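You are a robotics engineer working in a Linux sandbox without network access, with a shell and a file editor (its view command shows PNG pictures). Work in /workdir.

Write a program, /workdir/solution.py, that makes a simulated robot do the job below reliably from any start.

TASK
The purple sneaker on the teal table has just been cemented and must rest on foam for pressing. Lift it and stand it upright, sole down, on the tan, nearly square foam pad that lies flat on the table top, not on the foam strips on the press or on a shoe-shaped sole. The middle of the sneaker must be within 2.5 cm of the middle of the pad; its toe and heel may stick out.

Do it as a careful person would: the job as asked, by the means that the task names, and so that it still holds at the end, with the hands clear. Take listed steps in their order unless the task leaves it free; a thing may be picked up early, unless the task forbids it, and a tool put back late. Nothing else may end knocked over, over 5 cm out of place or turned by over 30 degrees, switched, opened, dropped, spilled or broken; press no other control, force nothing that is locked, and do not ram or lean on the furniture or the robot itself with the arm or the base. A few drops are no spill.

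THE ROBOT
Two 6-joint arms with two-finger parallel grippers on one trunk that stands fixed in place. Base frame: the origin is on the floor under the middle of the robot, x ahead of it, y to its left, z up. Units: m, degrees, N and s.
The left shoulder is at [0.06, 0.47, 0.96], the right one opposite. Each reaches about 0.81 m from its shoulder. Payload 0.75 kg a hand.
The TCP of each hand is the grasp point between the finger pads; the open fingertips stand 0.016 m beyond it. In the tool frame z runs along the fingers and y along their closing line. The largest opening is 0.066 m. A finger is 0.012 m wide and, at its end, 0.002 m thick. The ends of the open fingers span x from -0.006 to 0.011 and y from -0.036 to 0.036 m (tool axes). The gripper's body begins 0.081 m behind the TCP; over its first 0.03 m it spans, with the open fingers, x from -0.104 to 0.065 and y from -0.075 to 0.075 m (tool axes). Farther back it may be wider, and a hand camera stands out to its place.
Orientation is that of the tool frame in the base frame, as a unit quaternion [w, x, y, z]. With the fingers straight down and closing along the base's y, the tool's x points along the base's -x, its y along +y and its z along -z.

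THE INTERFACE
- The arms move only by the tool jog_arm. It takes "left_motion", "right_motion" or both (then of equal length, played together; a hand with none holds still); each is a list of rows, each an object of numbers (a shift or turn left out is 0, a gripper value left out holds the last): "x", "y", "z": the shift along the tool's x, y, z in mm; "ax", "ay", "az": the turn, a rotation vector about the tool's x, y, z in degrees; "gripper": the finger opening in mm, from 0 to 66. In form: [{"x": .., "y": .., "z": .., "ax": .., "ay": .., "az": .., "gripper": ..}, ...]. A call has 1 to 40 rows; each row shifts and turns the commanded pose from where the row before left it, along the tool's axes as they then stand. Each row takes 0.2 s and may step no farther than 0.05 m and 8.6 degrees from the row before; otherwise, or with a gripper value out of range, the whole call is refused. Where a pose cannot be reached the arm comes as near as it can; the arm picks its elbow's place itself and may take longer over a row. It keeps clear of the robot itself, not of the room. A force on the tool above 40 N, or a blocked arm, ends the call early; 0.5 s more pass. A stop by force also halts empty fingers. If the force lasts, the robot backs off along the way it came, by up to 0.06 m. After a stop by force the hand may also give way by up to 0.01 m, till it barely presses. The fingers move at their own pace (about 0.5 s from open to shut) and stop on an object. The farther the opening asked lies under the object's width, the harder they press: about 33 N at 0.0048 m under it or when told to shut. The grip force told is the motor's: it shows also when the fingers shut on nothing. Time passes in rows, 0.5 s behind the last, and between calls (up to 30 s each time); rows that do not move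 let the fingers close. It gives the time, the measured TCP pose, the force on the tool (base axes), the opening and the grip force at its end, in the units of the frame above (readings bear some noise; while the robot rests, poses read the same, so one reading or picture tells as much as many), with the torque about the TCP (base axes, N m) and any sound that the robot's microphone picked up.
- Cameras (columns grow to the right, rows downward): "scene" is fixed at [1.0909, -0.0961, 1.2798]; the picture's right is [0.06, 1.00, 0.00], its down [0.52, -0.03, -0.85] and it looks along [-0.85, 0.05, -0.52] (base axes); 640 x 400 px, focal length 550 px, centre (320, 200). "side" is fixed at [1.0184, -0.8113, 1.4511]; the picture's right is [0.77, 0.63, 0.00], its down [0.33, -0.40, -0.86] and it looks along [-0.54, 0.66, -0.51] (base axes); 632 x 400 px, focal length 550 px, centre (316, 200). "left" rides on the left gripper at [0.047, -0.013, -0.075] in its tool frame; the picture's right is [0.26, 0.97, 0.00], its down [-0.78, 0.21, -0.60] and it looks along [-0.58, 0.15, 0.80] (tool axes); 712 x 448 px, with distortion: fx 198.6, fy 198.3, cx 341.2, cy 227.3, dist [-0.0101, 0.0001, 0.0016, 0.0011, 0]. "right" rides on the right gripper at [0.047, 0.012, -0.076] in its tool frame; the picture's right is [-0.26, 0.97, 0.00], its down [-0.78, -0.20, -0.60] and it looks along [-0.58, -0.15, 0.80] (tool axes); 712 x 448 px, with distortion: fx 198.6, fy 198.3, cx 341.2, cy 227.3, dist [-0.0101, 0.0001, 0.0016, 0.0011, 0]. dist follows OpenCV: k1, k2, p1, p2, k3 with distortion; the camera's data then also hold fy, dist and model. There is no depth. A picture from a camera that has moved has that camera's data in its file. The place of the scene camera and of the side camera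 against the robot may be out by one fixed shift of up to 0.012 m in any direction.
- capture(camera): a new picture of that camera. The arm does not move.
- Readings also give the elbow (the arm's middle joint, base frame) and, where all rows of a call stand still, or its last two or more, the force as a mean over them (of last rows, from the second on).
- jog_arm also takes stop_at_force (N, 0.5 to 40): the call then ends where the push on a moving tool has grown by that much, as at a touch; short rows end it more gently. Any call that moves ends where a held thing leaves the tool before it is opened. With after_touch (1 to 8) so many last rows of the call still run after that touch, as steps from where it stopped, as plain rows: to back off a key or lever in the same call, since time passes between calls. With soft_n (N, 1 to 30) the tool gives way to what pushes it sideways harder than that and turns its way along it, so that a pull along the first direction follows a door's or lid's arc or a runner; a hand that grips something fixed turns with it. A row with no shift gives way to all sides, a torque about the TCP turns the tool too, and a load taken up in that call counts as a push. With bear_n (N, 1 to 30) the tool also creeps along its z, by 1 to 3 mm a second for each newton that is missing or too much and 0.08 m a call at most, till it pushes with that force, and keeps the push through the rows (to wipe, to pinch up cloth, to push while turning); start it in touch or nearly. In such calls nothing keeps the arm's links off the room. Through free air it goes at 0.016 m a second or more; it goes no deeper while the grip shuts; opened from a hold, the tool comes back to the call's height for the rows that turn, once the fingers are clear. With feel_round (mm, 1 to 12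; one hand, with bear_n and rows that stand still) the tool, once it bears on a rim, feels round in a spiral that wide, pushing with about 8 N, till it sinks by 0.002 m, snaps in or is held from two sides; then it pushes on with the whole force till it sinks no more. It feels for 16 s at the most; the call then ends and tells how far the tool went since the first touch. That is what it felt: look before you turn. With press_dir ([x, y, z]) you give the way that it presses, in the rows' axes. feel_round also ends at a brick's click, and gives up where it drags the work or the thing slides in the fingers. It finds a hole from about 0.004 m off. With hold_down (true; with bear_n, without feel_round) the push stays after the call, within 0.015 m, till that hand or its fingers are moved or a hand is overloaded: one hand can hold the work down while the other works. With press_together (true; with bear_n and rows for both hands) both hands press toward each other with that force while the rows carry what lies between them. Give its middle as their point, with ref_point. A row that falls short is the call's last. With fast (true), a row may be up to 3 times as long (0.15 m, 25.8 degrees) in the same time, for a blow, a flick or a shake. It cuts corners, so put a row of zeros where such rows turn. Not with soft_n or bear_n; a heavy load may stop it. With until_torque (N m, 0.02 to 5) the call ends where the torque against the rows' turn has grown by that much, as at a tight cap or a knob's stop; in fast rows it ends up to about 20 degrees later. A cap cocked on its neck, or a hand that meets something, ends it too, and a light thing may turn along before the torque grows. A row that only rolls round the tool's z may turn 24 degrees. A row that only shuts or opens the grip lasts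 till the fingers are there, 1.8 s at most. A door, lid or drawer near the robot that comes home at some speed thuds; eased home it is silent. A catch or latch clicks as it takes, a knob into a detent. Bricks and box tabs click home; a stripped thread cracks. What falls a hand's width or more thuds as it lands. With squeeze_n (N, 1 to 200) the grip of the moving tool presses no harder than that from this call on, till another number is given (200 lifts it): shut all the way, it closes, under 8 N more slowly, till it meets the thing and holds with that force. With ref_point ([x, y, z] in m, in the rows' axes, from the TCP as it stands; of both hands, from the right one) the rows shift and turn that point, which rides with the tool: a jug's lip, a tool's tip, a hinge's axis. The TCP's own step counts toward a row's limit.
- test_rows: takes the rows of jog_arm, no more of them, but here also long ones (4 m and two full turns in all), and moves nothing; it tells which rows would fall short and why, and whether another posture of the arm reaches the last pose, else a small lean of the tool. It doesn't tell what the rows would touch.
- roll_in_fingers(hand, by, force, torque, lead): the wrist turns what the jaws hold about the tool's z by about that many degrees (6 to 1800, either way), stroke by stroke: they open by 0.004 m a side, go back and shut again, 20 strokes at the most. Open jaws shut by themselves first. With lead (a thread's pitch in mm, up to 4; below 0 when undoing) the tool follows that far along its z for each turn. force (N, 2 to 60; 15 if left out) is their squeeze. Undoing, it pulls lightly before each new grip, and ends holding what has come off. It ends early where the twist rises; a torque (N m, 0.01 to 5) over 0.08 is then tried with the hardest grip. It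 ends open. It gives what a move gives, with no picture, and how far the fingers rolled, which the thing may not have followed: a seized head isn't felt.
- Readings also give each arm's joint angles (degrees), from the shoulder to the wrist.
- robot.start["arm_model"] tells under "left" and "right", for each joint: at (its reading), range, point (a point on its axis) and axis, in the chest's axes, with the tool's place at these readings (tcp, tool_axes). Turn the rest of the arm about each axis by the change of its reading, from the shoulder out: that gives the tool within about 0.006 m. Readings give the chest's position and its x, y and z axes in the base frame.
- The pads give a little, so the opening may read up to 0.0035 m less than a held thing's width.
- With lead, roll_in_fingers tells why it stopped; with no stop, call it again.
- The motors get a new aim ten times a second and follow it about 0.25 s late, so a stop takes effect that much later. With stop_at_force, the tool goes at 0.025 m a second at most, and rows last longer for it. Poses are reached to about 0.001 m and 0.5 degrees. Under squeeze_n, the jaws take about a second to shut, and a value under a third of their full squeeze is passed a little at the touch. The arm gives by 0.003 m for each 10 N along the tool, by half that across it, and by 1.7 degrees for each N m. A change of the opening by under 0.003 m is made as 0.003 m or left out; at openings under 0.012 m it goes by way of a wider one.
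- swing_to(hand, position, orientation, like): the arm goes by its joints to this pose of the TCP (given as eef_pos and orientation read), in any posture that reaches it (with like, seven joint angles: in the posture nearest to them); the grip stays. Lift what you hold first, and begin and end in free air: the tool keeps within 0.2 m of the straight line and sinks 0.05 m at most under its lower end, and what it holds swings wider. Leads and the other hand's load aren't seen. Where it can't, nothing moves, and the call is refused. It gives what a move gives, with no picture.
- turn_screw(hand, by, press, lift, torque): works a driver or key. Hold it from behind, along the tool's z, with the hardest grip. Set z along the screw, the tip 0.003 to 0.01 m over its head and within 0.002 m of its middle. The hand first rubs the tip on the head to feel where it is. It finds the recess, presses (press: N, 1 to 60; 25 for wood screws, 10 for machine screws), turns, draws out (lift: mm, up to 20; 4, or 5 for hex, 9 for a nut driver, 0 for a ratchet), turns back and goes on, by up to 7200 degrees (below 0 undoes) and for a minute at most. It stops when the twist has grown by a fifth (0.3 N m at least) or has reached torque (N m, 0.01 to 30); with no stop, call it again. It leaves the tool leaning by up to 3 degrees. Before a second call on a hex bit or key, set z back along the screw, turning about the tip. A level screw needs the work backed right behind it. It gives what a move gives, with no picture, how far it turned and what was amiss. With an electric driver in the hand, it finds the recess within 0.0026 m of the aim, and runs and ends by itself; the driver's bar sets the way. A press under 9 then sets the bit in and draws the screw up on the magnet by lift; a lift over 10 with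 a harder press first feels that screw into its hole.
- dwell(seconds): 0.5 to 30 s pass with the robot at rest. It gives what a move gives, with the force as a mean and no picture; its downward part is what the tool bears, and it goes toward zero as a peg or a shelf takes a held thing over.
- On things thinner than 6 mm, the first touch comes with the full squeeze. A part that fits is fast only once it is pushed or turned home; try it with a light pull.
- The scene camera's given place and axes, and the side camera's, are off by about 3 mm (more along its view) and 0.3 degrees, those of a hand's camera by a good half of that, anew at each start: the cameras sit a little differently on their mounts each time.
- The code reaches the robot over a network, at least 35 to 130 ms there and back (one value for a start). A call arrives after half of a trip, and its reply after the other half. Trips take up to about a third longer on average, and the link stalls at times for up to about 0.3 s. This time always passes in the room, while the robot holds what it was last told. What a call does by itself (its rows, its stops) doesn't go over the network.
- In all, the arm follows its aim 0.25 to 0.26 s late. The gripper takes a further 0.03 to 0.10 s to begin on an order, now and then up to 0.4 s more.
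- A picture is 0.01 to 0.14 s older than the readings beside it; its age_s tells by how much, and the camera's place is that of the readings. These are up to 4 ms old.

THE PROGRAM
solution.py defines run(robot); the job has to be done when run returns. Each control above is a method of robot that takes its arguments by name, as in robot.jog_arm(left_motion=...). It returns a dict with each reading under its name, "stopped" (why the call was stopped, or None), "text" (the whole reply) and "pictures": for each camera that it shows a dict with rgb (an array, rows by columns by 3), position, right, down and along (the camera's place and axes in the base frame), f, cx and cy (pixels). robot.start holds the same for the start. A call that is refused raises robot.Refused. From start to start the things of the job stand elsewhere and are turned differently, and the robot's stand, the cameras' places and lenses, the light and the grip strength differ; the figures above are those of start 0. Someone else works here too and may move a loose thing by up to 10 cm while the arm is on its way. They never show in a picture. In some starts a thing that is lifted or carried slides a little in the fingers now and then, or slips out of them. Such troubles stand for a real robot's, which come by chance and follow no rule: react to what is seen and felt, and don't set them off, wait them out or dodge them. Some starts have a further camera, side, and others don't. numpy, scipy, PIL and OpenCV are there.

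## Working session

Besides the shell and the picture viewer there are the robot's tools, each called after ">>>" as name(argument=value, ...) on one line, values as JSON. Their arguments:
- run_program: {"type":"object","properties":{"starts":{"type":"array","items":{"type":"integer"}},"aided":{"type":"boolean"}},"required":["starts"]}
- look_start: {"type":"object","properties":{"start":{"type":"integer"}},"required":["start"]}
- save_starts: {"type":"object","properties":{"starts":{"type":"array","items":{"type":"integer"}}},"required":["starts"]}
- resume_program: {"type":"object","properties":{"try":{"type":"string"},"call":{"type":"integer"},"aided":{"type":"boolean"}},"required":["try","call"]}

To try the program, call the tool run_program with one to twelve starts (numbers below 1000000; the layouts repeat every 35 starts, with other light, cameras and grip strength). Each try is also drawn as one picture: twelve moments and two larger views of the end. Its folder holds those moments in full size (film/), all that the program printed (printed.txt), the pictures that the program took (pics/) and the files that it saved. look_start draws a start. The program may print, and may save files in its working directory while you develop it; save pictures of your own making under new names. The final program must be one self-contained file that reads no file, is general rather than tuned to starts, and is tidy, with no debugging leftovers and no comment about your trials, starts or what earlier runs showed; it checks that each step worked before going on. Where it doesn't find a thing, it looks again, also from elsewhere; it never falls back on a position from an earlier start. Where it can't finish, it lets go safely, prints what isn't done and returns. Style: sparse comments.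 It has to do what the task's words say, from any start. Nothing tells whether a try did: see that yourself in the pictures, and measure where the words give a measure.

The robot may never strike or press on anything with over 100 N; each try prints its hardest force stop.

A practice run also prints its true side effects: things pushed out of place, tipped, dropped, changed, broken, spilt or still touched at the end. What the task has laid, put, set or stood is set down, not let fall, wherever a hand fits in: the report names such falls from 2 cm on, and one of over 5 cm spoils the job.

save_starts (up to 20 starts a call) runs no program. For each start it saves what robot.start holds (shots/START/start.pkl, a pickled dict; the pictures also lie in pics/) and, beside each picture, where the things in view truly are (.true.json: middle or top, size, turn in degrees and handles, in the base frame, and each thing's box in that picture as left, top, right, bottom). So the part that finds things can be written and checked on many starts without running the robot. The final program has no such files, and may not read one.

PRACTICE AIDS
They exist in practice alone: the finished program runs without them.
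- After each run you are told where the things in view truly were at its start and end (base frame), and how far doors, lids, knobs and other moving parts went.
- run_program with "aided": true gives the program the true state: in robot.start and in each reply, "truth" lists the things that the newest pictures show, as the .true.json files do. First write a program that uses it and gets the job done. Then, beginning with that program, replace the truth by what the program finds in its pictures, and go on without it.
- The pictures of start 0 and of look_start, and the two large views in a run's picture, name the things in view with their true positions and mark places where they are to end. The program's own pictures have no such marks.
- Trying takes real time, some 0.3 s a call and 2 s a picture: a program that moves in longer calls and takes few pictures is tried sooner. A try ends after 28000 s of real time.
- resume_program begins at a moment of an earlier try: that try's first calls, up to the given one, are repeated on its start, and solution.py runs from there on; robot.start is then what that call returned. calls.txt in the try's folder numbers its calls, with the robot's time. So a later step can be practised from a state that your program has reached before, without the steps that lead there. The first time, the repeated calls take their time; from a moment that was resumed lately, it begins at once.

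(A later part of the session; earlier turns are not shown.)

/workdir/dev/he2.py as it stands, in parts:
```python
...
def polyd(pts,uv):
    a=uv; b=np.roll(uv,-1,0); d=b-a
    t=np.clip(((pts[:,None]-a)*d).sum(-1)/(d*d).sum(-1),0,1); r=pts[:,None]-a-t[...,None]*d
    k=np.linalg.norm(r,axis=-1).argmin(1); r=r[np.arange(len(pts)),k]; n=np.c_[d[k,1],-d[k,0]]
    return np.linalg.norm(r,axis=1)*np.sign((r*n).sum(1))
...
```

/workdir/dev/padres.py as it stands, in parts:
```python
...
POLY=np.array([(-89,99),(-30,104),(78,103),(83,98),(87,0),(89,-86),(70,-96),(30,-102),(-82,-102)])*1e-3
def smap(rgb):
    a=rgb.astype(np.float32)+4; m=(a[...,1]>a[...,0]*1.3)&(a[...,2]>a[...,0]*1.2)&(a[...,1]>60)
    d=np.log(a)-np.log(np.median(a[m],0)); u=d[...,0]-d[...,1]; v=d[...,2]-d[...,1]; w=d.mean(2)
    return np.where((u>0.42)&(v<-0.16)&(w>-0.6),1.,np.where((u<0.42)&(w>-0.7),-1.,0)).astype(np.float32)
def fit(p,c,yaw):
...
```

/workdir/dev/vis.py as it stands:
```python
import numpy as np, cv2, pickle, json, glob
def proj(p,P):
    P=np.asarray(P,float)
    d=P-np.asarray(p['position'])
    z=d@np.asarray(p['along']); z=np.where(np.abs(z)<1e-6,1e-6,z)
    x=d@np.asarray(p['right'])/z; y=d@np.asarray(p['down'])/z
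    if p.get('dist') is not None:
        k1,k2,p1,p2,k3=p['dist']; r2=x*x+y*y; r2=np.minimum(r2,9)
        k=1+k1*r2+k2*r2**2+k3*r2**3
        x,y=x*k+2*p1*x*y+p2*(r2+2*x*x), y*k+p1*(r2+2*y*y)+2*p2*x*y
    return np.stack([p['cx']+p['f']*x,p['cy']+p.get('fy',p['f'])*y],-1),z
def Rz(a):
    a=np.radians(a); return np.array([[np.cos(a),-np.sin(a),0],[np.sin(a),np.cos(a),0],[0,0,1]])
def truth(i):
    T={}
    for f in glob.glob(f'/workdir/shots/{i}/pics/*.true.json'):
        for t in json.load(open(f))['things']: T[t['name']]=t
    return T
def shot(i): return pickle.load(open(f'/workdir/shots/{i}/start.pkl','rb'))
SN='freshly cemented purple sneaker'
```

View /workdir/dev/t.png

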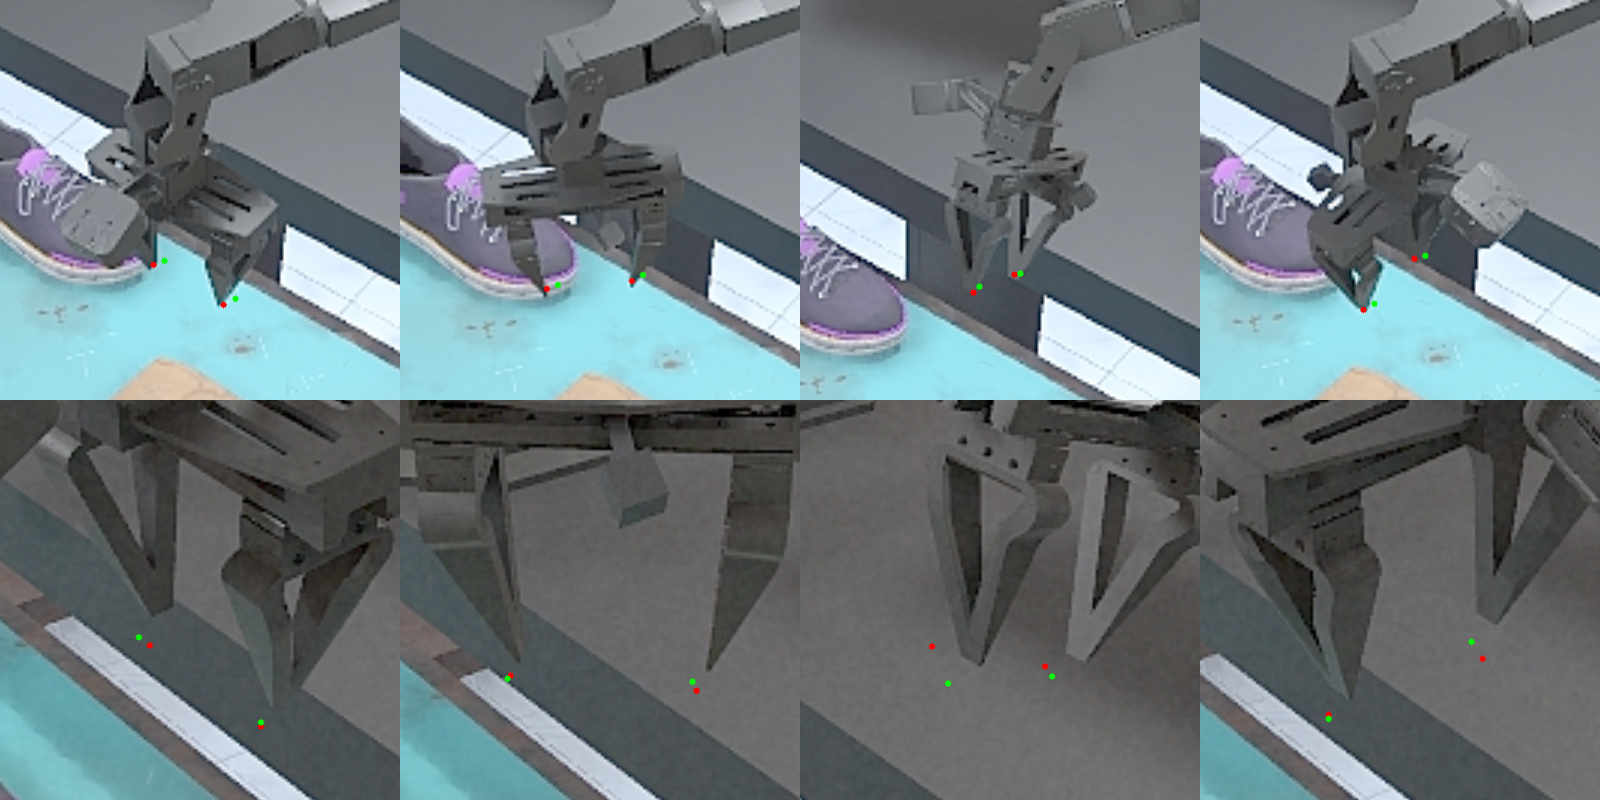

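```bash
cd /workdir; cat > dev/ba.py <<'E'
import sys; sys.path.insert(0,'dev')
from vis import *
from scipy.spatial.transform import Rotation as Rot
from scipy.optimize import minimize, least_squares
src=open('dev/he2.py').read(); exec(src.split('tiles=[]')[0])
np.set_printoptions(precision=1,suppress=True,linewidth=170)
def ground(p,uv,z):
    K=np.array([[p['f'],0,p['cx']],[0,p.get('fy',p['f']),p['cy']],[0,0,1]])
    n=cv2.undistortPoints(np.asarray(uv,float).reshape(-1,1,2),K,np.asarray(p.get('dist',np.zeros(5)),float))[:,0]
    d=p['along']+n[:,:1]*p['right']+n[:,1:]*p['down']
    return p['position']+d*((z-p['position'][2])/d[:,2:])
def cor(p,x):
    Q=Rot.from_rotvec(x[3:],degrees=True).as_matrix()
    return dict(p,position=p['position']+x[:3]*1e-3,**{k:Q@p[k] for k in('right','down','along')})
def spots(p):
    a=p['rgb'].astype(np.float32)+4; u=cv2.GaussianBlur(np.log(a[...,0]/a[...,1]),(0,0),0.8); S=smap(p['rgb'])
    bg=cv2.medianBlur(np.clip((u+1)*120,0,255).astype(np.uint8),21)/120.-1
    m=((u-bg>0.17)&(bg<-0.4)&(cv2.medianBlur(p['rgb'][...,1],21)>80)).astype(np.uint8)
    n,lab,st,ce=cv2.connectedComponentsWithStats(m); out=[]
    ok=cv2.erode((bg<-0.4).astype(np.uint8),np.ones((13,13)))
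    for k in range(1,n):
        if 3<=st[k,4]<=90 and max(st[k,2:4])<14 and ok[int(ce[k][1]),int(ce[k][0])]: out.append(ce[k]+0.5)
    return np.array(out)
from scipy.spatial import cKDTree
for st in (1,34):
    L=pickle.load(open(f'runs/007_start{st}/log.pkl','rb')); t=truth(st)['foam pad']; m=shot(st)['arm_model']['left']; V=[]
    P=np.c_[POLY*[0.985,0.985],np.zeros(len(POLY))]@Rz(t['yaw']-1.7).T+[t['centre'][0],t['centre'][1],0.722]
    for cam,p,tr,s in L[2:]:
        if cam!='left': continue
        x,vis=fit(p,t['centre'],t['yaw'])
        P0=np.c_[POLY,np.zeros(len(POLY))]@Rz(t['yaw']+x[2]).T+[t['centre'][0]+x[0]*1e-3,t['centre'][1]+x[1]*1e-3,0.722]
        S=smap(p['rgb']); M=cv2.morphologyEx((S>0).astype(np.uint8),cv2.MORPH_CLOSE,np.ones((5,5))); cu=proj(p,P0.mean(0))[0]
        c=[c for c in cv2.findContours(M,0,1)[0] if cv2.pointPolygonTest(c,tuple(cu),False)>0][0][:,0]
        near=cv2.dilate((S<0).astype(np.uint8),np.ones((5,5))); c=c[(near[c[:,1],c[:,0]]>0)&(c[:,1]>2)][::4]+0.5
        V.append((p,s,c,spots(p)))
    n=len(V); X=np.zeros((n,6))
    for k,(p,s,c,sp) in enumerate(V):
        X[k]=least_squares(lambda x:np.r_[polyd(c,proj(cor(p,x),P)[0]),x[:3]*0.1,x[3:]*0.2],np.zeros(6),loss='soft_l1').x
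    for rad in (0.012,0.008,0.005,0.004):
        G=[ground(cor(v[0],X[k]),v[3],0.71)[:,:2] for k,v in enumerate(V)]; pairs=[]
        for i in range(n):
            for j in range(i):
                d,a=cKDTree(G[j]).query(G[i]); _,b=cKDTree(G[i]).query(G[j]); ok=(d<rad)&(b[a]==np.arange(len(a)))&(np.linalg.norm(G[i]-t['centre'][:2],axis=1)<0.45)
                if ok.any(): pairs.append((i,j,np.nonzero(ok)[0],a[ok]))
        def res(x):
            x=x.reshape(n,6); C=[cor(v[0],x[k]) for k,v in enumerate(V)]; G=[ground(C[k],v[3],0.71)[:,:2] for k,v in enumerate(V)]
            return np.concatenate([polyd(v[2],proj(C[k],P)[0])*0.7 for k,v in enumerate(V)]+[((G[i][a]-G[j][b])*500).ravel() for i,j,a,b in pairs])
        r=least_squares(res,X.ravel(),loss='soft_l1',max_nfev=15); X=r.x.reshape(n,6)
    print(st,'matches',sum(len(q[2]) for q in pairs),'rms',np.sqrt((r.fun**2).mean()))
    for k,(p,s,c,sp) in enumerate(V):
        Q=Rot.from_rotvec(X[k,3:],degrees=True).as_matrix(); tcp=np.array(s['left_eef_pos']); e=(Q@(tcp-p['position'])+p['position']-tcp)*1000+X[k,:3]
        print('  cam',X[k,:3],'rot',X[k,3:],'tcp',e,np.array(s['left_joint angles'])[J])
    pickle.dump((V,X,m),open(f'dev/ba{st}.pkl','wb'))
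E
time python3 dev/ba.py
```

```text
1 matches 381 rms 0.4674225743212328
  cam [-4.6 -8.7 -0.9] rot [ 4.8 -0.5 -0.6] tcp [-3.8 -2.9  0.8] [14.8 13.8 85.9  0.  81.1 14.7]
  cam [-4.6 -4.8 -4.2] rot [ 4.7 -1.2 -0.6] tcp [-2.9  0.7 -1.8] [26.2 17.3 78.1  0.  84.5 26.1]
  cam [ -3.7 -10.1  -0.2] rot [ 5.2 -1.3 -0.2] tcp [-2.1 -3.5 -1.1] [ 27.5  19.5  74.7   0.   85.8 -16.8]
  cam [ -1.2 -13.6   4. ] rot [ 5.6 -1.2 -0.2] tcp [ 0.3 -6.1 -0.1] [ 28.9  19.7  74.4   0.   85.7 -60.5]
  cam [ 14.6 -18.7   1.2] rot [ 6.3  1.  -0.5] tcp [13.  -9.9 -2.5] [  30.4   19.7   76.    -0.2   85.2 -104.1]
  cam [ 3.7 -8.1 -0.6] rot [ 4.7 -0.8 -0.6] tcp [ 4.6 -1.4 -2.5] [  30.7   17.9   79.2   -0.3   83.9 -138.6]
  cam [-0.8 -8.6  5.3] rot [ 4.8  1.  -1.9] tcp [-4.1 -4.6 -0.9] [  2.9  12.   95.3  25.8  74.3 -94.9]
  cam [ 2.3 -6.  -2. ] rot [ 3.8 -2.5 -0.7] tcp [ 4.5 -2.2 -3.1] [ 48.6  -7.3 118.2 -22.7  54.4 -30.2]
  cam [-5.2 -8.6 -0.9] rot [ 4.3  0.9 -1.8] tcp [-7.  -4.6 -3.1] [-0.3 10.3 97.9 26.1 73.5 -9. ]
  cam [-14.    4.1  -6. ] rot [ 3.1 -2.7 -0.9] tcp [-9.9  7.6 -2.4] [26.6 14.8 81.5  0.2 83.2 71.5]
  cam [ 1.  -2.7 -4.8] rot [ 4.  -0.6 -0.9] tcp [ 2.6  2.5 -1.4] [ 27.9  15.   82.8  -0.2  82.9 118. ]
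  cam [-4.3 -4.8 -3.2] rot [ 4.7 -1.  -1. ] tcp [-2.8  0.4 -1.1] [26.4 22.2 85.3 -0.2 72.2 26.7]
  cam [-5.8 -7.9 -5.6] rot [ 4.7 -1.4  0.1] tcp [-3.9 -1.6 -3.1] [26.8 18.1 68.4 -0.2 95.  26.7]
34 matches 118 rms 0.4716141911180818
  cam [ 2.3 20.2 10. ] rot [-7.4  4.6  4.5] tcp [-4.7 13.7  5.3] [55.  31.7 62.9  0.1 86.3 54.9]
  cam [-7.1 19.4  5.4] rot [-7.8  3.1  4.3] tcp [-11.8  12.3   1.9] [52.2 21.3 73.6  0.1 85.7 52.1]
  cam [-9.3 17.1  0.4] rot [-7.3  3.6  4.1] tcp [-11.9  10.6   1.5] [52.2 21.5 71.4  0.1 86.8  7.7]
  cam [-17.5  16.2  -4.5] rot [-7.   2.8  4.2] tcp [-17.3   8.5   1.2] [ 53.7  23.1  68.9  -0.1  87.6 -35.8]
  cam [ 5.4 20.4 -3.2] rot [-6.5  6.3  4.3] tcp [ 1.2 10.3  5.2] [ 55.1  23.   69.3   0.   87.4 -79.3]
  cam [22.9  1.7 -7.7] rot [-3.5  9.   4.6] tcp [13.8 -6.6  1.5] [  55.9   22.7   71.7   -0.1   86.6 -113.6]
  cam [-26.2  -3.    3.6] rot [-5.9 -0.   7.3] tcp [-16.4  -5.5  11.4] [ 32.5  -0.9 111.4  25.1  58.7 -69.6]
  cam [-5.9 14.3 -7.4] rot [-4.7  6.2  5.2] tcp [-8.3 12.9 -7.9] [ 78.7   7.   99.5 -26.3  69.7  -2.6]
  cam [-3.5  3.4  4.8] rot [-6.9  1.3  6.5] tcp [-2.5 -0.1  6.5] [ 29.5  -2.3 114.9  26.1  57.8  16.7]
  cam [ 4.6 18.1  8. ] rot [-6.9  4.7  4.4] tcp [-4.7 10.2  1.8] [53.  15.8 80.   0.1 83.4 97.8]
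  cam [11.7 14.7  5.4] rot [-5.8  5.9  4.6] tcp [0.4 5.6 2.8] [ 54.3  16.3  79.6   0.2  83.5 143.9]
  cam [-1.4 14.9  6.5] rot [-7.3  3.7  5.7] tcp [-7.   9.7  2.6] [51.5 22.8 83.7  0.2 72.5 51.8]
  cam [-9.4 25.9  2.6] rot [-8.   3.1  3.2] tcp [-14.2  17.4  -1.1] [52.8 20.3 65.4  0.2 95.7 52.9]
real	0m15.509s
user	0m19.766s
sys	0m0.391s
```

```bash
cd /workdir; cat > dev/ba2.py <<'E'
import sys; sys.path.insert(0,'dev')
src=open('dev/ba.py').read(); exec(src.split('for st in (1,34):')[0])
def apply(p,Q,p0,p1):
    return dict(p,position=Q@(p['position']-p0)+p1,**{k:Q@p[k] for k in('right','down','along')})
rv=lambda v: Rot.from_rotvec(v,degrees=True).as_matrix()
def mount(p,R0,x): return apply(p,R0@rv(x[3:6])@R0.T,p['position'],p['position']+R0@x[:3]*1e-3)
def M1(m,p,q,x):
    p0,R0=fk(m,q); q2=np.array(q); q2[J]+=x[6:12]; p1,R1=fk(m,q2); return apply(mount(p,R0,x),R1@R0.T,p0,p1)
def M2(m,p,q,x):
    p0,R0=fk(m,q); q2=np.array(q); q2[J]+=x[6:12]; p1,R1=fk(m,q2); return apply(mount(p,R0,x),R1@R0.T,p0,p1+x[12:15]*1e-3)
def M3(m,p,q,x):
    p0,R0=fk(m,q); A=Rz(-q[0]); return apply(mount(p,R0,x),rv(A@x[6:9]),p0,p0+A@x[9:12]*1e-3)
def M4(m,p,q,x):
    p0,R0=fk(m,q); q2=np.array(q); q2[J]+=x[6:12]; p1,R1=fk(m,q2); return apply(mount(p,R0,x),R1@R0.T,p0,p0+x[12:15]*1e-3)
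def M5(m,p,q,x):
    p0,R0=fk(m,q); return apply(mount(p,R0,x),rv(x[6:9]),p0,p0+x[9:12]*1e-3)
for st in (1,34):
    V,X,m=pickle.load(open(f'dev/ba{st}.pkl','rb')); t=truth(st)['foam pad']; n=len(V)
    P=np.c_[POLY*[0.985,0.985],np.zeros(len(POLY))]@Rz(t['yaw']-1.7).T+[t['centre'][0],t['centre'][1],0.722]
    for name,M,k in(('M1',M1,12),('M2',M2,15),('M3',M3,12),('M4',M4,15),('M5',M5,12)):
        x=np.zeros(k); pairs=[]
        for rad in (0,0.015,0.01,0.006,0.005):
            G=[ground(M(m,v[0],v[1]['left_joint angles'],x),v[3],0.71)[:,:2] for v in V]; pairs=[]
            for i in range(n):
                for j in range(i):
                    d,a=cKDTree(G[j]).query(G[i]); _,b=cKDTree(G[i]).query(G[j]); ok=(d<rad)&(b[a]==np.arange(len(a)))&(np.linalg.norm(G[i]-t['centre'][:2],axis=1)<0.45)
                    if ok.any(): pairs.append((i,j,np.nonzero(ok)[0],a[ok]))
            def res(x):
                C=[M(m,v[0],v[1]['left_joint angles'],x) for v in V]; G=[ground(C[k],v[3],0.71)[:,:2] for k,v in enumerate(V)]
                return np.concatenate([polyd(v[2],proj(C[k],P)[0])*0.7 for k,v in enumerate(V)]+[((G[i][a]-G[j][b])*500).ravel() for i,j,a,b in pairs]+[x[:3]*1.,x[3:6]*8,x[6:]*0.1])
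            r=least_squares(res,x,loss='soft_l1',max_nfev=15); x=r.x
        print(st,name,'matches',sum(len(q[2]) for q in pairs),'rms %.2f'%np.sqrt((r.fun**2).mean()),'mount',x[:6],'x',x[6:])
E
time python3 dev/ba2.py
```

```text
1 M1 matches 349 rms 0.87 mount [-0.4  1.5  9.   0.2  0.2 -0. ] x [ 0.9 -1.6  0.8 -3.4  0.8  0.8]
1 M2 matches 376 rms 0.73 mount [ 0.2  1.   0.4  0.1  0.1 -0. ] x [ 1.1 -0.8  1.1 -3.5  1.   1.   8.6 -2.8 -1.5]
1 M3 matches 308 rms 0.96 mount [-1.4  0.  10.5  0.3  0.3 -2.3] x [ 4.2  0.2 -3.  -5.4  0.4 10. ]
1 M4 matches 352 rms 0.85 mount [ 2.1  1.7  2.9  0.2 -0.1 -0. ] x [ 2.3 -0.  -0.  -4.1  2.   2.2  4.  -0.9  1.7]
1 M5 matches 278 rms 1.67 mount [-1.4 -2.3 16.2  0.3  0.3 -6.1] x [ 4.3 -2.  -7.2 -6.7  0.2 15.8]
34 M1 matches 118 rms 0.73 mount [ 0.2  0.3 -3.4  0.1 -0.3 -0. ] x [-2.4  0.3 -0.   6.9 -0.4  1.4]
34 M2 matches 119 rms 0.64 mount [-0.3  0.4  3.   0.2 -0.1 -0. ] x [-2.9 -0.6 -0.4  6.6 -0.4  1.  -9.1  2.9 -2.2]
34 M3 matches 81 rms 1.13 mount [ 0.1  0.8 -0.6 -0.1 -0.2  2.8] x [-8.8 -0.9  7.4 -2.7  5.8  2. ]
34 M4 matches 101 rms 0.83 mount [-1.5 -2.9  4.9 -0.3  0.   0. ] x [-4.  -1.7 -1.7  8.5  1.2  0.  -2.5 10.4  7. ]
34 M5 matches 79 rms 2.47 mount [ 0.1  1.5 20.9 -0.5 -0.1  7.3] x [-6.3  7.  11.9  5.3 11.7 23.3]
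real	0m19.796s
user	0m36.276s
sys	0m0.119s
```

```bash
cd /workdir; mkdir -p src; cat > src/a_geometry.py <<'E'
"""Stand the purple sneaker, sole down, on the middle of the tan foam pad.

The outlines of sneaker and pad are fitted in all cameras; the same fits calibrate the arms
and the cameras. A hand pinches the collar's side wall and carries the sneaker low over the
table. Where no single arm spans the way, the sneaker is set down once and changes hands.
"""
import cv2
import numpy as np
from scipy.interpolate import PchipInterpolator
from scipy.ndimage import map_coordinates
from scipy.spatial.transform import Rotation

HANDS = ("left", "right")
UP = np.array([0.0, 0.0, 1.0])


# ---------------------------------------------------------------- geometry

def rot(degrees):
    return cv2.Rodrigues(np.radians(np.asarray(degrees, float)))[0]


def turn_of(matrix):
    return Rotation.from_matrix(matrix[:3, :3]).as_rotvec(degrees=True)


def frame(place=(0, 0, 0), axes=np.eye(3)):
    pose = np.eye(4)
    pose[:3, :3], pose[:3, 3] = axes, place
    return pose


def flat(x, y, z, yaw):
    return frame((x, y, z), rot(UP * yaw))


def inverse(pose):
    return frame(-pose[:3, :3].T @ pose[:3, 3], pose[:3, :3].T)


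def carried(pose, points):
    return points @ pose[:3, :3].T + pose[:3, 3]


def raised(pose, height):
    return frame(UP * height) @ pose


def yaw_of(pose):
    return np.degrees(np.arctan2(pose[1, 0], pose[0, 0]))


def tilt_of(pose):
    return np.degrees(np.arccos(np.clip(pose[2, 2], -1, 1)))


def wrap(degrees):
    return (degrees + 180) % 360 - 180


def gap(a, b):
    return np.linalg.norm(a[:2, 3] - b[:2, 3])


def ramp(value, zero, one):
    return np.clip((value - zero) / (one - zero), 0, 1)

E
cat > src/b_shapes.py <<'E'

# ---------------------------------------------------------------- shapes

# Cross-sections of the sneaker from heel to toe, in mm from the middle of its footprint: x at
# the sole and at the top, z of sole and top, middle and half width of the sole, middle of the
# top, and the upper's half width at 50, 85 and 100 % of its height.
SECTIONS = np.array([
@SECTIONS@
])
SOLE_HEIGHT = 22
PAD_OUTLINE = np.array([@PAD@]) / 1000
PAD_HEIGHT = 0.012


def sneaker_rings(sections):
    count = len(sections)
    rows = PchipInterpolator(np.arange(count), sections)(np.linspace(0, count - 1, 3 * count - 2))
    x0, x1, z0, z1, mid0, half0, mid1, half1, half2, half3 = rows.T[:, :, None]
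    rise = np.array([0, 0, 0, 0.25, 0.5, 0.68, 0.85, 1, 1])
    half = np.hstack([half0 / 3, half0, half0, (half0 + half1) / 2, half1, (half1 + half2) / 2,
                      half2, half3, half3 / 3])
    z = z0 + SOLE_HEIGHT * (np.arange(9) > 1) + rise * (z1 - z0 - SOLE_HEIGHT)
    x, mid = x0 + rise * (x1 - x0), mid0 + rise * (mid1 - mid0)
    return np.hstack([np.dstack([x, mid + half, z]), np.dstack([x, mid - half, z])[:, ::-1]]) / 1000


def pad_rings(outline):
    edges = zip(outline, np.roll(outline, -1, axis=0))
    ring = np.vstack([np.linspace(a, b, int(np.linalg.norm(b - a) / 0.01) + 1, endpoint=False)
                      for a, b in edges])
    return np.array([np.c_[ring, np.full(len(ring), z)] for z in (0, PAD_HEIGHT)])


class Shape:
    """A closed surface lofted through convex rings."""

    def __init__(self, name, rings):
        self.name, self.rings = name, rings
        ends = [np.broadcast_to(ring.mean(0), (1,) + ring.shape) for ring in (rings[0], rings[-1])]
        grid = np.vstack([ends[0], rings, ends[1]])
        self.points = grid.reshape(-1, 3)
        index = np.arange(len(self.points)).reshape(grid.shape[:2])
        beside = np.roll(index, -1, axis=1)
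        a, b, c, d = (self.points[k.ravel()] for k in (index[:-1], beside[:-1], beside[1:], index[1:]))
        self.centres, self.normals = (a + b + c + d) / 4, np.cross(c - a, d - b)
        self.normals *= np.sign(np.sum(self.normals * (self.centres - self.points.mean(0))))
        # Each edge: its two ends and its two faces.
        around = np.dstack([index[1:-1], beside[1:-1], index[:-2], index[1:-1]])
        along = np.dstack([beside[:-1], beside[1:], index[:-1], beside[:-1]])
        self.edges = np.vstack([around.reshape(-1, 4), along.reshape(-1, 4)])

    def paint(self, mask, pixels):
        pixels = np.round(np.clip(pixels, -4000, 4000) * 16 - 8).astype(np.int32)
        for pair in zip(pixels[:-1], pixels[1:]):
            cv2.fillConvexPoly(mask, cv2.convexHull(np.vstack(pair)), 1, shift=4)
        return mask

    def slice(self, height):
        """The outline of what stands at least this high, seen from above."""
        rings = [ring[ring[:, 2] >= height, :2] for ring in self.rings]
        if len(rings) == 2:
            return rings[1]
        rings = [ring[np.argsort(ring[:, 1])] for ring in rings if len(ring)]
        return np.array([ring[0] for ring in rings] + [ring[-1] for ring in rings[::-1]])


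SNEAKER = Shape("sneaker", sneaker_rings(SECTIONS))
PAD = Shape("pad", pad_rings(PAD_OUTLINE))

E
cat > src/c_view.py <<'E'

# ---------------------------------------------------------------- pictures

def gauss_newton(residuals, start, rounds):
    """Least squares over unknowns of order one; gives them and their covariance."""
    x = np.array(start, float)
    for _ in range(rounds):
        r = residuals(x)
        slope = np.array([(residuals(x + 1e-3 * unit) - r) / 1e-3 for unit in np.eye(len(x))]).T
        covariance = np.linalg.inv(slope.T @ slope)
        x -= covariance @ slope.T @ r
    return x, covariance


class Sighting:
    """Points on a shape's outline and the edges that a picture shows for them."""

    def __init__(self, view, shape, points, pixels, normals, weights):
        self.view, self.shape = view, shape
        self.points, self.pixels, self.normals, self.weights = points, pixels, normals, weights
        self.pose, self.quality = None, 0.0

    def misses(self, seen):
        pixels = self.view.project(carried(seen, self.points))
        return np.sum((pixels - self.pixels) * self.normals, axis=1)


class View:
    """One picture, with its colours judged against the teal of the table."""

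    def __init__(self, camera, picture, joints=None):
        self.camera, self.picture, self.joints = camera, picture, joints
        self.given = frame(picture["position"],
                           np.array([picture[axis] for axis in ("right", "down", "along")]).T)
        rgb = cv2.GaussianBlur(np.asarray(picture["rgb"], np.float32), (0, 0), 0.6) + 4
        self.size = rgb.shape[:2]
        red, green, blue = np.moveaxis(rgb, 2, 0)
        table = (green > 1.4 * red) & (blue > 0.85 * green) & (blue < 1.3 * green) & (green > 70)
        reference = np.median(rgb[table], axis=0) if table.sum() > 500 else np.float32([93, 169, 179])
        red, green, blue = np.moveaxis(np.log(rgb / reference), 2, 0)
        warm, cool, light = red - green, blue - green, (red + green + blue) / 3
        self.teal = ramp(warm, 0.55, 0.1) * ramp(abs(cool), 0.38, 0.28) * ramp(light, -1.5, -1.2)
        tan = ramp(cool, -0.08, -0.22) * ramp(warm, 0.3, 0.6) * ramp(light, -1.2, -0.9)
        self.tan = cv2.morphologyEx(tan * ramp(cool, -0.85, -0.7), cv2.MORPH_OPEN, np.ones((5, 5)))
        self.trim = ramp(warm + cool, 1.15, 1.45) * ramp(cool, 0.2, 0.35)
        hue = cv2.GaussianBlur(np.minimum(warm - 0.5, cool), (0, 0), 1.2)
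        self.purple = np.maximum(ramp(hue, 0.03, 0.11) * ramp(light, 0.0, -0.2), self.trim)
        self.black = ramp(light, -0.8, -1.1) * (1 - self.purple)
        self.ground = np.maximum(self.teal, self.tan)

    def project(self, points):
        """Pixels of points given in the camera's frame."""
        picture = self.picture
        depth = np.maximum(points[..., 2], 1e-3)
        x, y = np.clip(points[..., 0] / depth, -4, 4), np.clip(points[..., 1] / depth, -4, 4)
        if picture.get("dist") is not None:
            k1, k2, p1, p2, k3 = picture["dist"]
            r2 = x * x + y * y
            gain = 1 + r2 * (k1 + r2 * (k2 + r2 * k3))
            x, y = (x * gain + 2 * p1 * x * y + p2 * (r2 + 2 * x * x),
                    y * gain + 2 * p2 * x * y + p1 * (r2 + 2 * y * y))
        return np.stack([picture["cx"] + picture["f"] * x,
                         picture["cy"] + picture.get("fy", picture["f"]) * y], axis=-1)

    @staticmethod
    def sample(layer, pixels):
        return map_coordinates(layer, [pixels[..., 1] - 0.5, pixels[..., 0] - 0.5], order=1,
                               output=np.float32)

    def silhouette(self, shape, seen):
        return shape.paint(np.zeros(self.size, np.uint8), self.project(carried(seen, shape.rings)))

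    def colours(self, shape):
        """Where the shape may be, and where it can't be."""
        if shape is PAD:
            return self.tan, self.teal
        return (1 - self.ground) * (1 - self.black), self.ground

    def trace(self, shape, seen, reach):
        """Looks across the shape's outline, up to reach pixels, for its edge in the picture."""
        front = np.sum(shape.normals * (inverse(seen)[:3, 3] - shape.centres), axis=1) > 0
        edges = shape.edges[front[shape.edges[:, 2]] != front[shape.edges[:, 3]]]
        ends = shape.points[edges[:, :2]]
        points = ends.mean(axis=1)
        pixels = self.project(carried(seen, points))
        run = np.diff(self.project(carried(seen, ends)), axis=1)[:, 0]
        lengths = np.linalg.norm(run, axis=1) + 1e-9
        normals = run[:, ::-1] * [1, -1] / lengths[:, None]
        body = self.silhouette(shape, seen)
        outer = self.sample(body, pixels - 2 * normals) - self.sample(body, pixels + 2 * normals)
        normals *= np.sign(outer)[:, None]
        steps = np.arange(-reach - 3, reach + 3.5)
        lines = pixels[:, None] + steps[:, None] * normals[:, None]
        inside, outside = (self.sample(layer, lines) for layer in self.colours(shape))
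        around = np.lib.stride_tricks.sliding_window_view
        fit = np.minimum(around(inside[:, :-3], 3, axis=1).mean(axis=2),
                         around(outside[:, 3:], 3, axis=1).mean(axis=2))
        best = np.argmax(fit * (1 - 0.3 * abs(steps[2:-3] + 0.5) / reach), axis=1)
        rows = np.arange(len(best))
        shift = steps[best] - 0.5 + np.sum(1 - around(outside, 6, axis=1)[rows, best], axis=1)
        keep = (abs(outer) > 0.7) & (fit[rows, best] > 0.6)
        depth = carried(seen, points)[:, 2]
        noise = np.hypot(0.6, 0.0012 * self.picture["f"] / np.maximum(depth, 0.02))
        share = lengths / max(lengths[abs(outer) > 0.7].sum(), 1)
        weights = np.sqrt(20 * share) / noise
        sighting = Sighting(self, shape, points[keep], (pixels + shift[:, None] * normals)[keep],
                            normals[keep], weights[keep])
        close = abs(shift) < 2 * noise
        sighting.quality = share[keep & close].sum()
        sighting.weights /= np.hypot(1, shift / np.maximum(1.5 * noise, reach / 2.5))[keep]
        return sighting

    def align(self, shape, eye, pose, reaches=(10, 7, 5, 3, 3, 3)):
        """Fits the shape to this picture alone, from a pose near the right one."""
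        def moved(x):
            return frame(pose[:3, 3] + x[:3] * [0.03, 0.03, 0.015], rot(x[3:] * [6, 6, 15]) @ pose[:3, :3])

        to_eye, x = inverse(eye), np.zeros(6)
        for reach in reaches:
            edges = self.trace(shape, to_eye @ moved(x), reach)
            if len(edges.points) < 8:
                return None
            x, _ = gauss_newton(lambda x: np.r_[edges.weights * edges.misses(to_eye @ moved(x)), x], x, 1)
        sighting = self.trace(shape, to_eye @ moved(x), 3)
        sighting.pose = moved(x)
        body = cv2.erode(self.silhouette(shape, to_eye @ sighting.pose), np.ones((5, 5))) > 0
        own = self.tan if shape is PAD else self.purple
        if body.sum() < 200 or self.colours(shape)[1][body].mean() > 0.05 or own[body].mean() < 0.15:
            return None
        return sighting

E
cat > dev/sections0.txt <<'E'
[-135,-133,0,90,0,8,0,8,8,6],
[-131,-129,0,93,0,18,0,17,16,14],
[-120,-119,0,92,0,28,0,27,25,23],
[-100,-100,0,84,0,34,0,33,32,29],
[-70,-70,0,77,0,35,0,34,33,30],
[-40,-40,0,86,0,35,0,34,31,27],
[-10,-10,0,97,0,37,0,34,27,17],
[15,15,0,90,0,44,0,39,28,14],
[45,45,0,72,0,50,0,44,30,12],
[75,75,1,58,0,48,0,42,28,12],
[102,102,4,49,0,39,0,33,22,10],
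[122,120,8,42,0,25,0,20,14,6],
[132,128,10,37,0,12,0,9,6,3],
[135,131,10,35,0,4,0,3,2,1],
E
cat > dev/pad0.txt <<'E'
(-89, 97), (-30, 103), (82, 103), (89, -84), (68, -95), (30, -101), (-80, -103)
E
cat > dev/build.py <<'E'
import glob,sys,os
def build(out='solution.py',parts=None):
    s=''.join(open(f).read() for f in sorted(glob.glob('/workdir/src/*.py')) if parts is None or os.path.basename(f)[0] in parts)
    k='1' if os.path.exists('/workdir/dev/sections1.txt') else '0'
    s=s.replace('@SECTIONS@','\n'.join('    '+l for l in open(f'/workdir/dev/sections{k}.txt').read().strip().split('\n'))).replace('@PAD@',open(f'/workdir/dev/pad{k}.txt').read().strip())
    open(out,'w').write(s)
if __name__=='__main__': build(*sys.argv[1:])
E
cat > dev/t_align.py <<'E'
import sys,time; sys.path.insert(0,'dev')
import build; build.build('dev/sol.py','abc')
from vis import shot,truth,SN
from sol import *
out=[]
for i,c in [(0,'scene'),(3,'right'),(8,'side'),(22,'right'),(27,'scene'),(34,'left')]:
    p=shot(i)['pictures'][c]; T=truth(i); t0=time.time(); v=View(c,p); t1=time.time()
    im=p['rgb'][:,:,::-1].copy()
    cl=np.dstack([v.purple+v.teal*.5,v.teal*.5+v.tan*.7,v.purple*.6+v.tan+v.trim*.4])+0.25*(1-v.black[...,None])*(1-np.maximum(v.ground,v.purple))[...,None]
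    for sh,t in((SNEAKER,T[SN]),(PAD,T['foam pad'])):
        s=v.align(sh,v.given,flat(*t['centre'][:2],0.71,t['yaw']))
        if s is None: print(i,c,sh.name,None); continue
        print(i,c,sh.name,round(s.quality,2),((s.pose[:3,3]-[*t['centre'][:2],.71])*1000).round(1),round(tilt_of(s.pose),1),round(wrap(yaw_of(s.pose)-t['yaw']),1),round(t1-t0,3),round(time.time()-t1,3))
        for a in v.project(carried(inverse(v.given)@s.pose,s.points)): cv2.circle(im,tuple(a.astype(int)),0,(0,255,255),-1)
    out.append(np.vstack([cv2.resize(im,(640,400)),cv2.resize((np.clip(cl,0,1)*255).astype(np.uint8),(640,400))]))
cv2.imwrite('dev/t.png',np.vstack([np.hstack(out[:3]),np.hstack(out[3:])]))
E
python3 dev/t_align.py
```

```text
0 scene sneaker 0.44 [ 3.6 -4.8 -4.6] 0.8 2.7 0.016 0.014
0 scene pad 0.73 [ 21.9 -12.7  10. ] 1.7 -2.1 0.016 0.022
3 right sneaker 0.73 [  4.1 -11.2  11.5] 2.0 1.5 0.018 0.016
3 right pad None
8 side sneaker 0.73 [10.4  0.9 12.3] 5.5 1.2 0.01 0.015
8 side pad 0.85 [ 8.3 -2.  15. ] 3.2 -4.1 0.01 0.023
22 right sneaker 0.7 [12.  -9.5 -0. ] 6.5 2.5 0.016 0.017
22 right pad None
27 scene sneaker 0.5 [ 8.2 -1.1 -4.2] 3.8 -1.3 0.012 0.016
27 scene pad 0.79 [15.2 -4.3  1.8] 1.6 -3.6 0.012 0.025
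34 left sneaker 0.78 [  6.5  28.4 -19.8] 4.8 -3.1 0.02 0.018
34 left pad 0.97 [27.6 18.3  4.4] 9.5 -7.0 0.02 0.028
```

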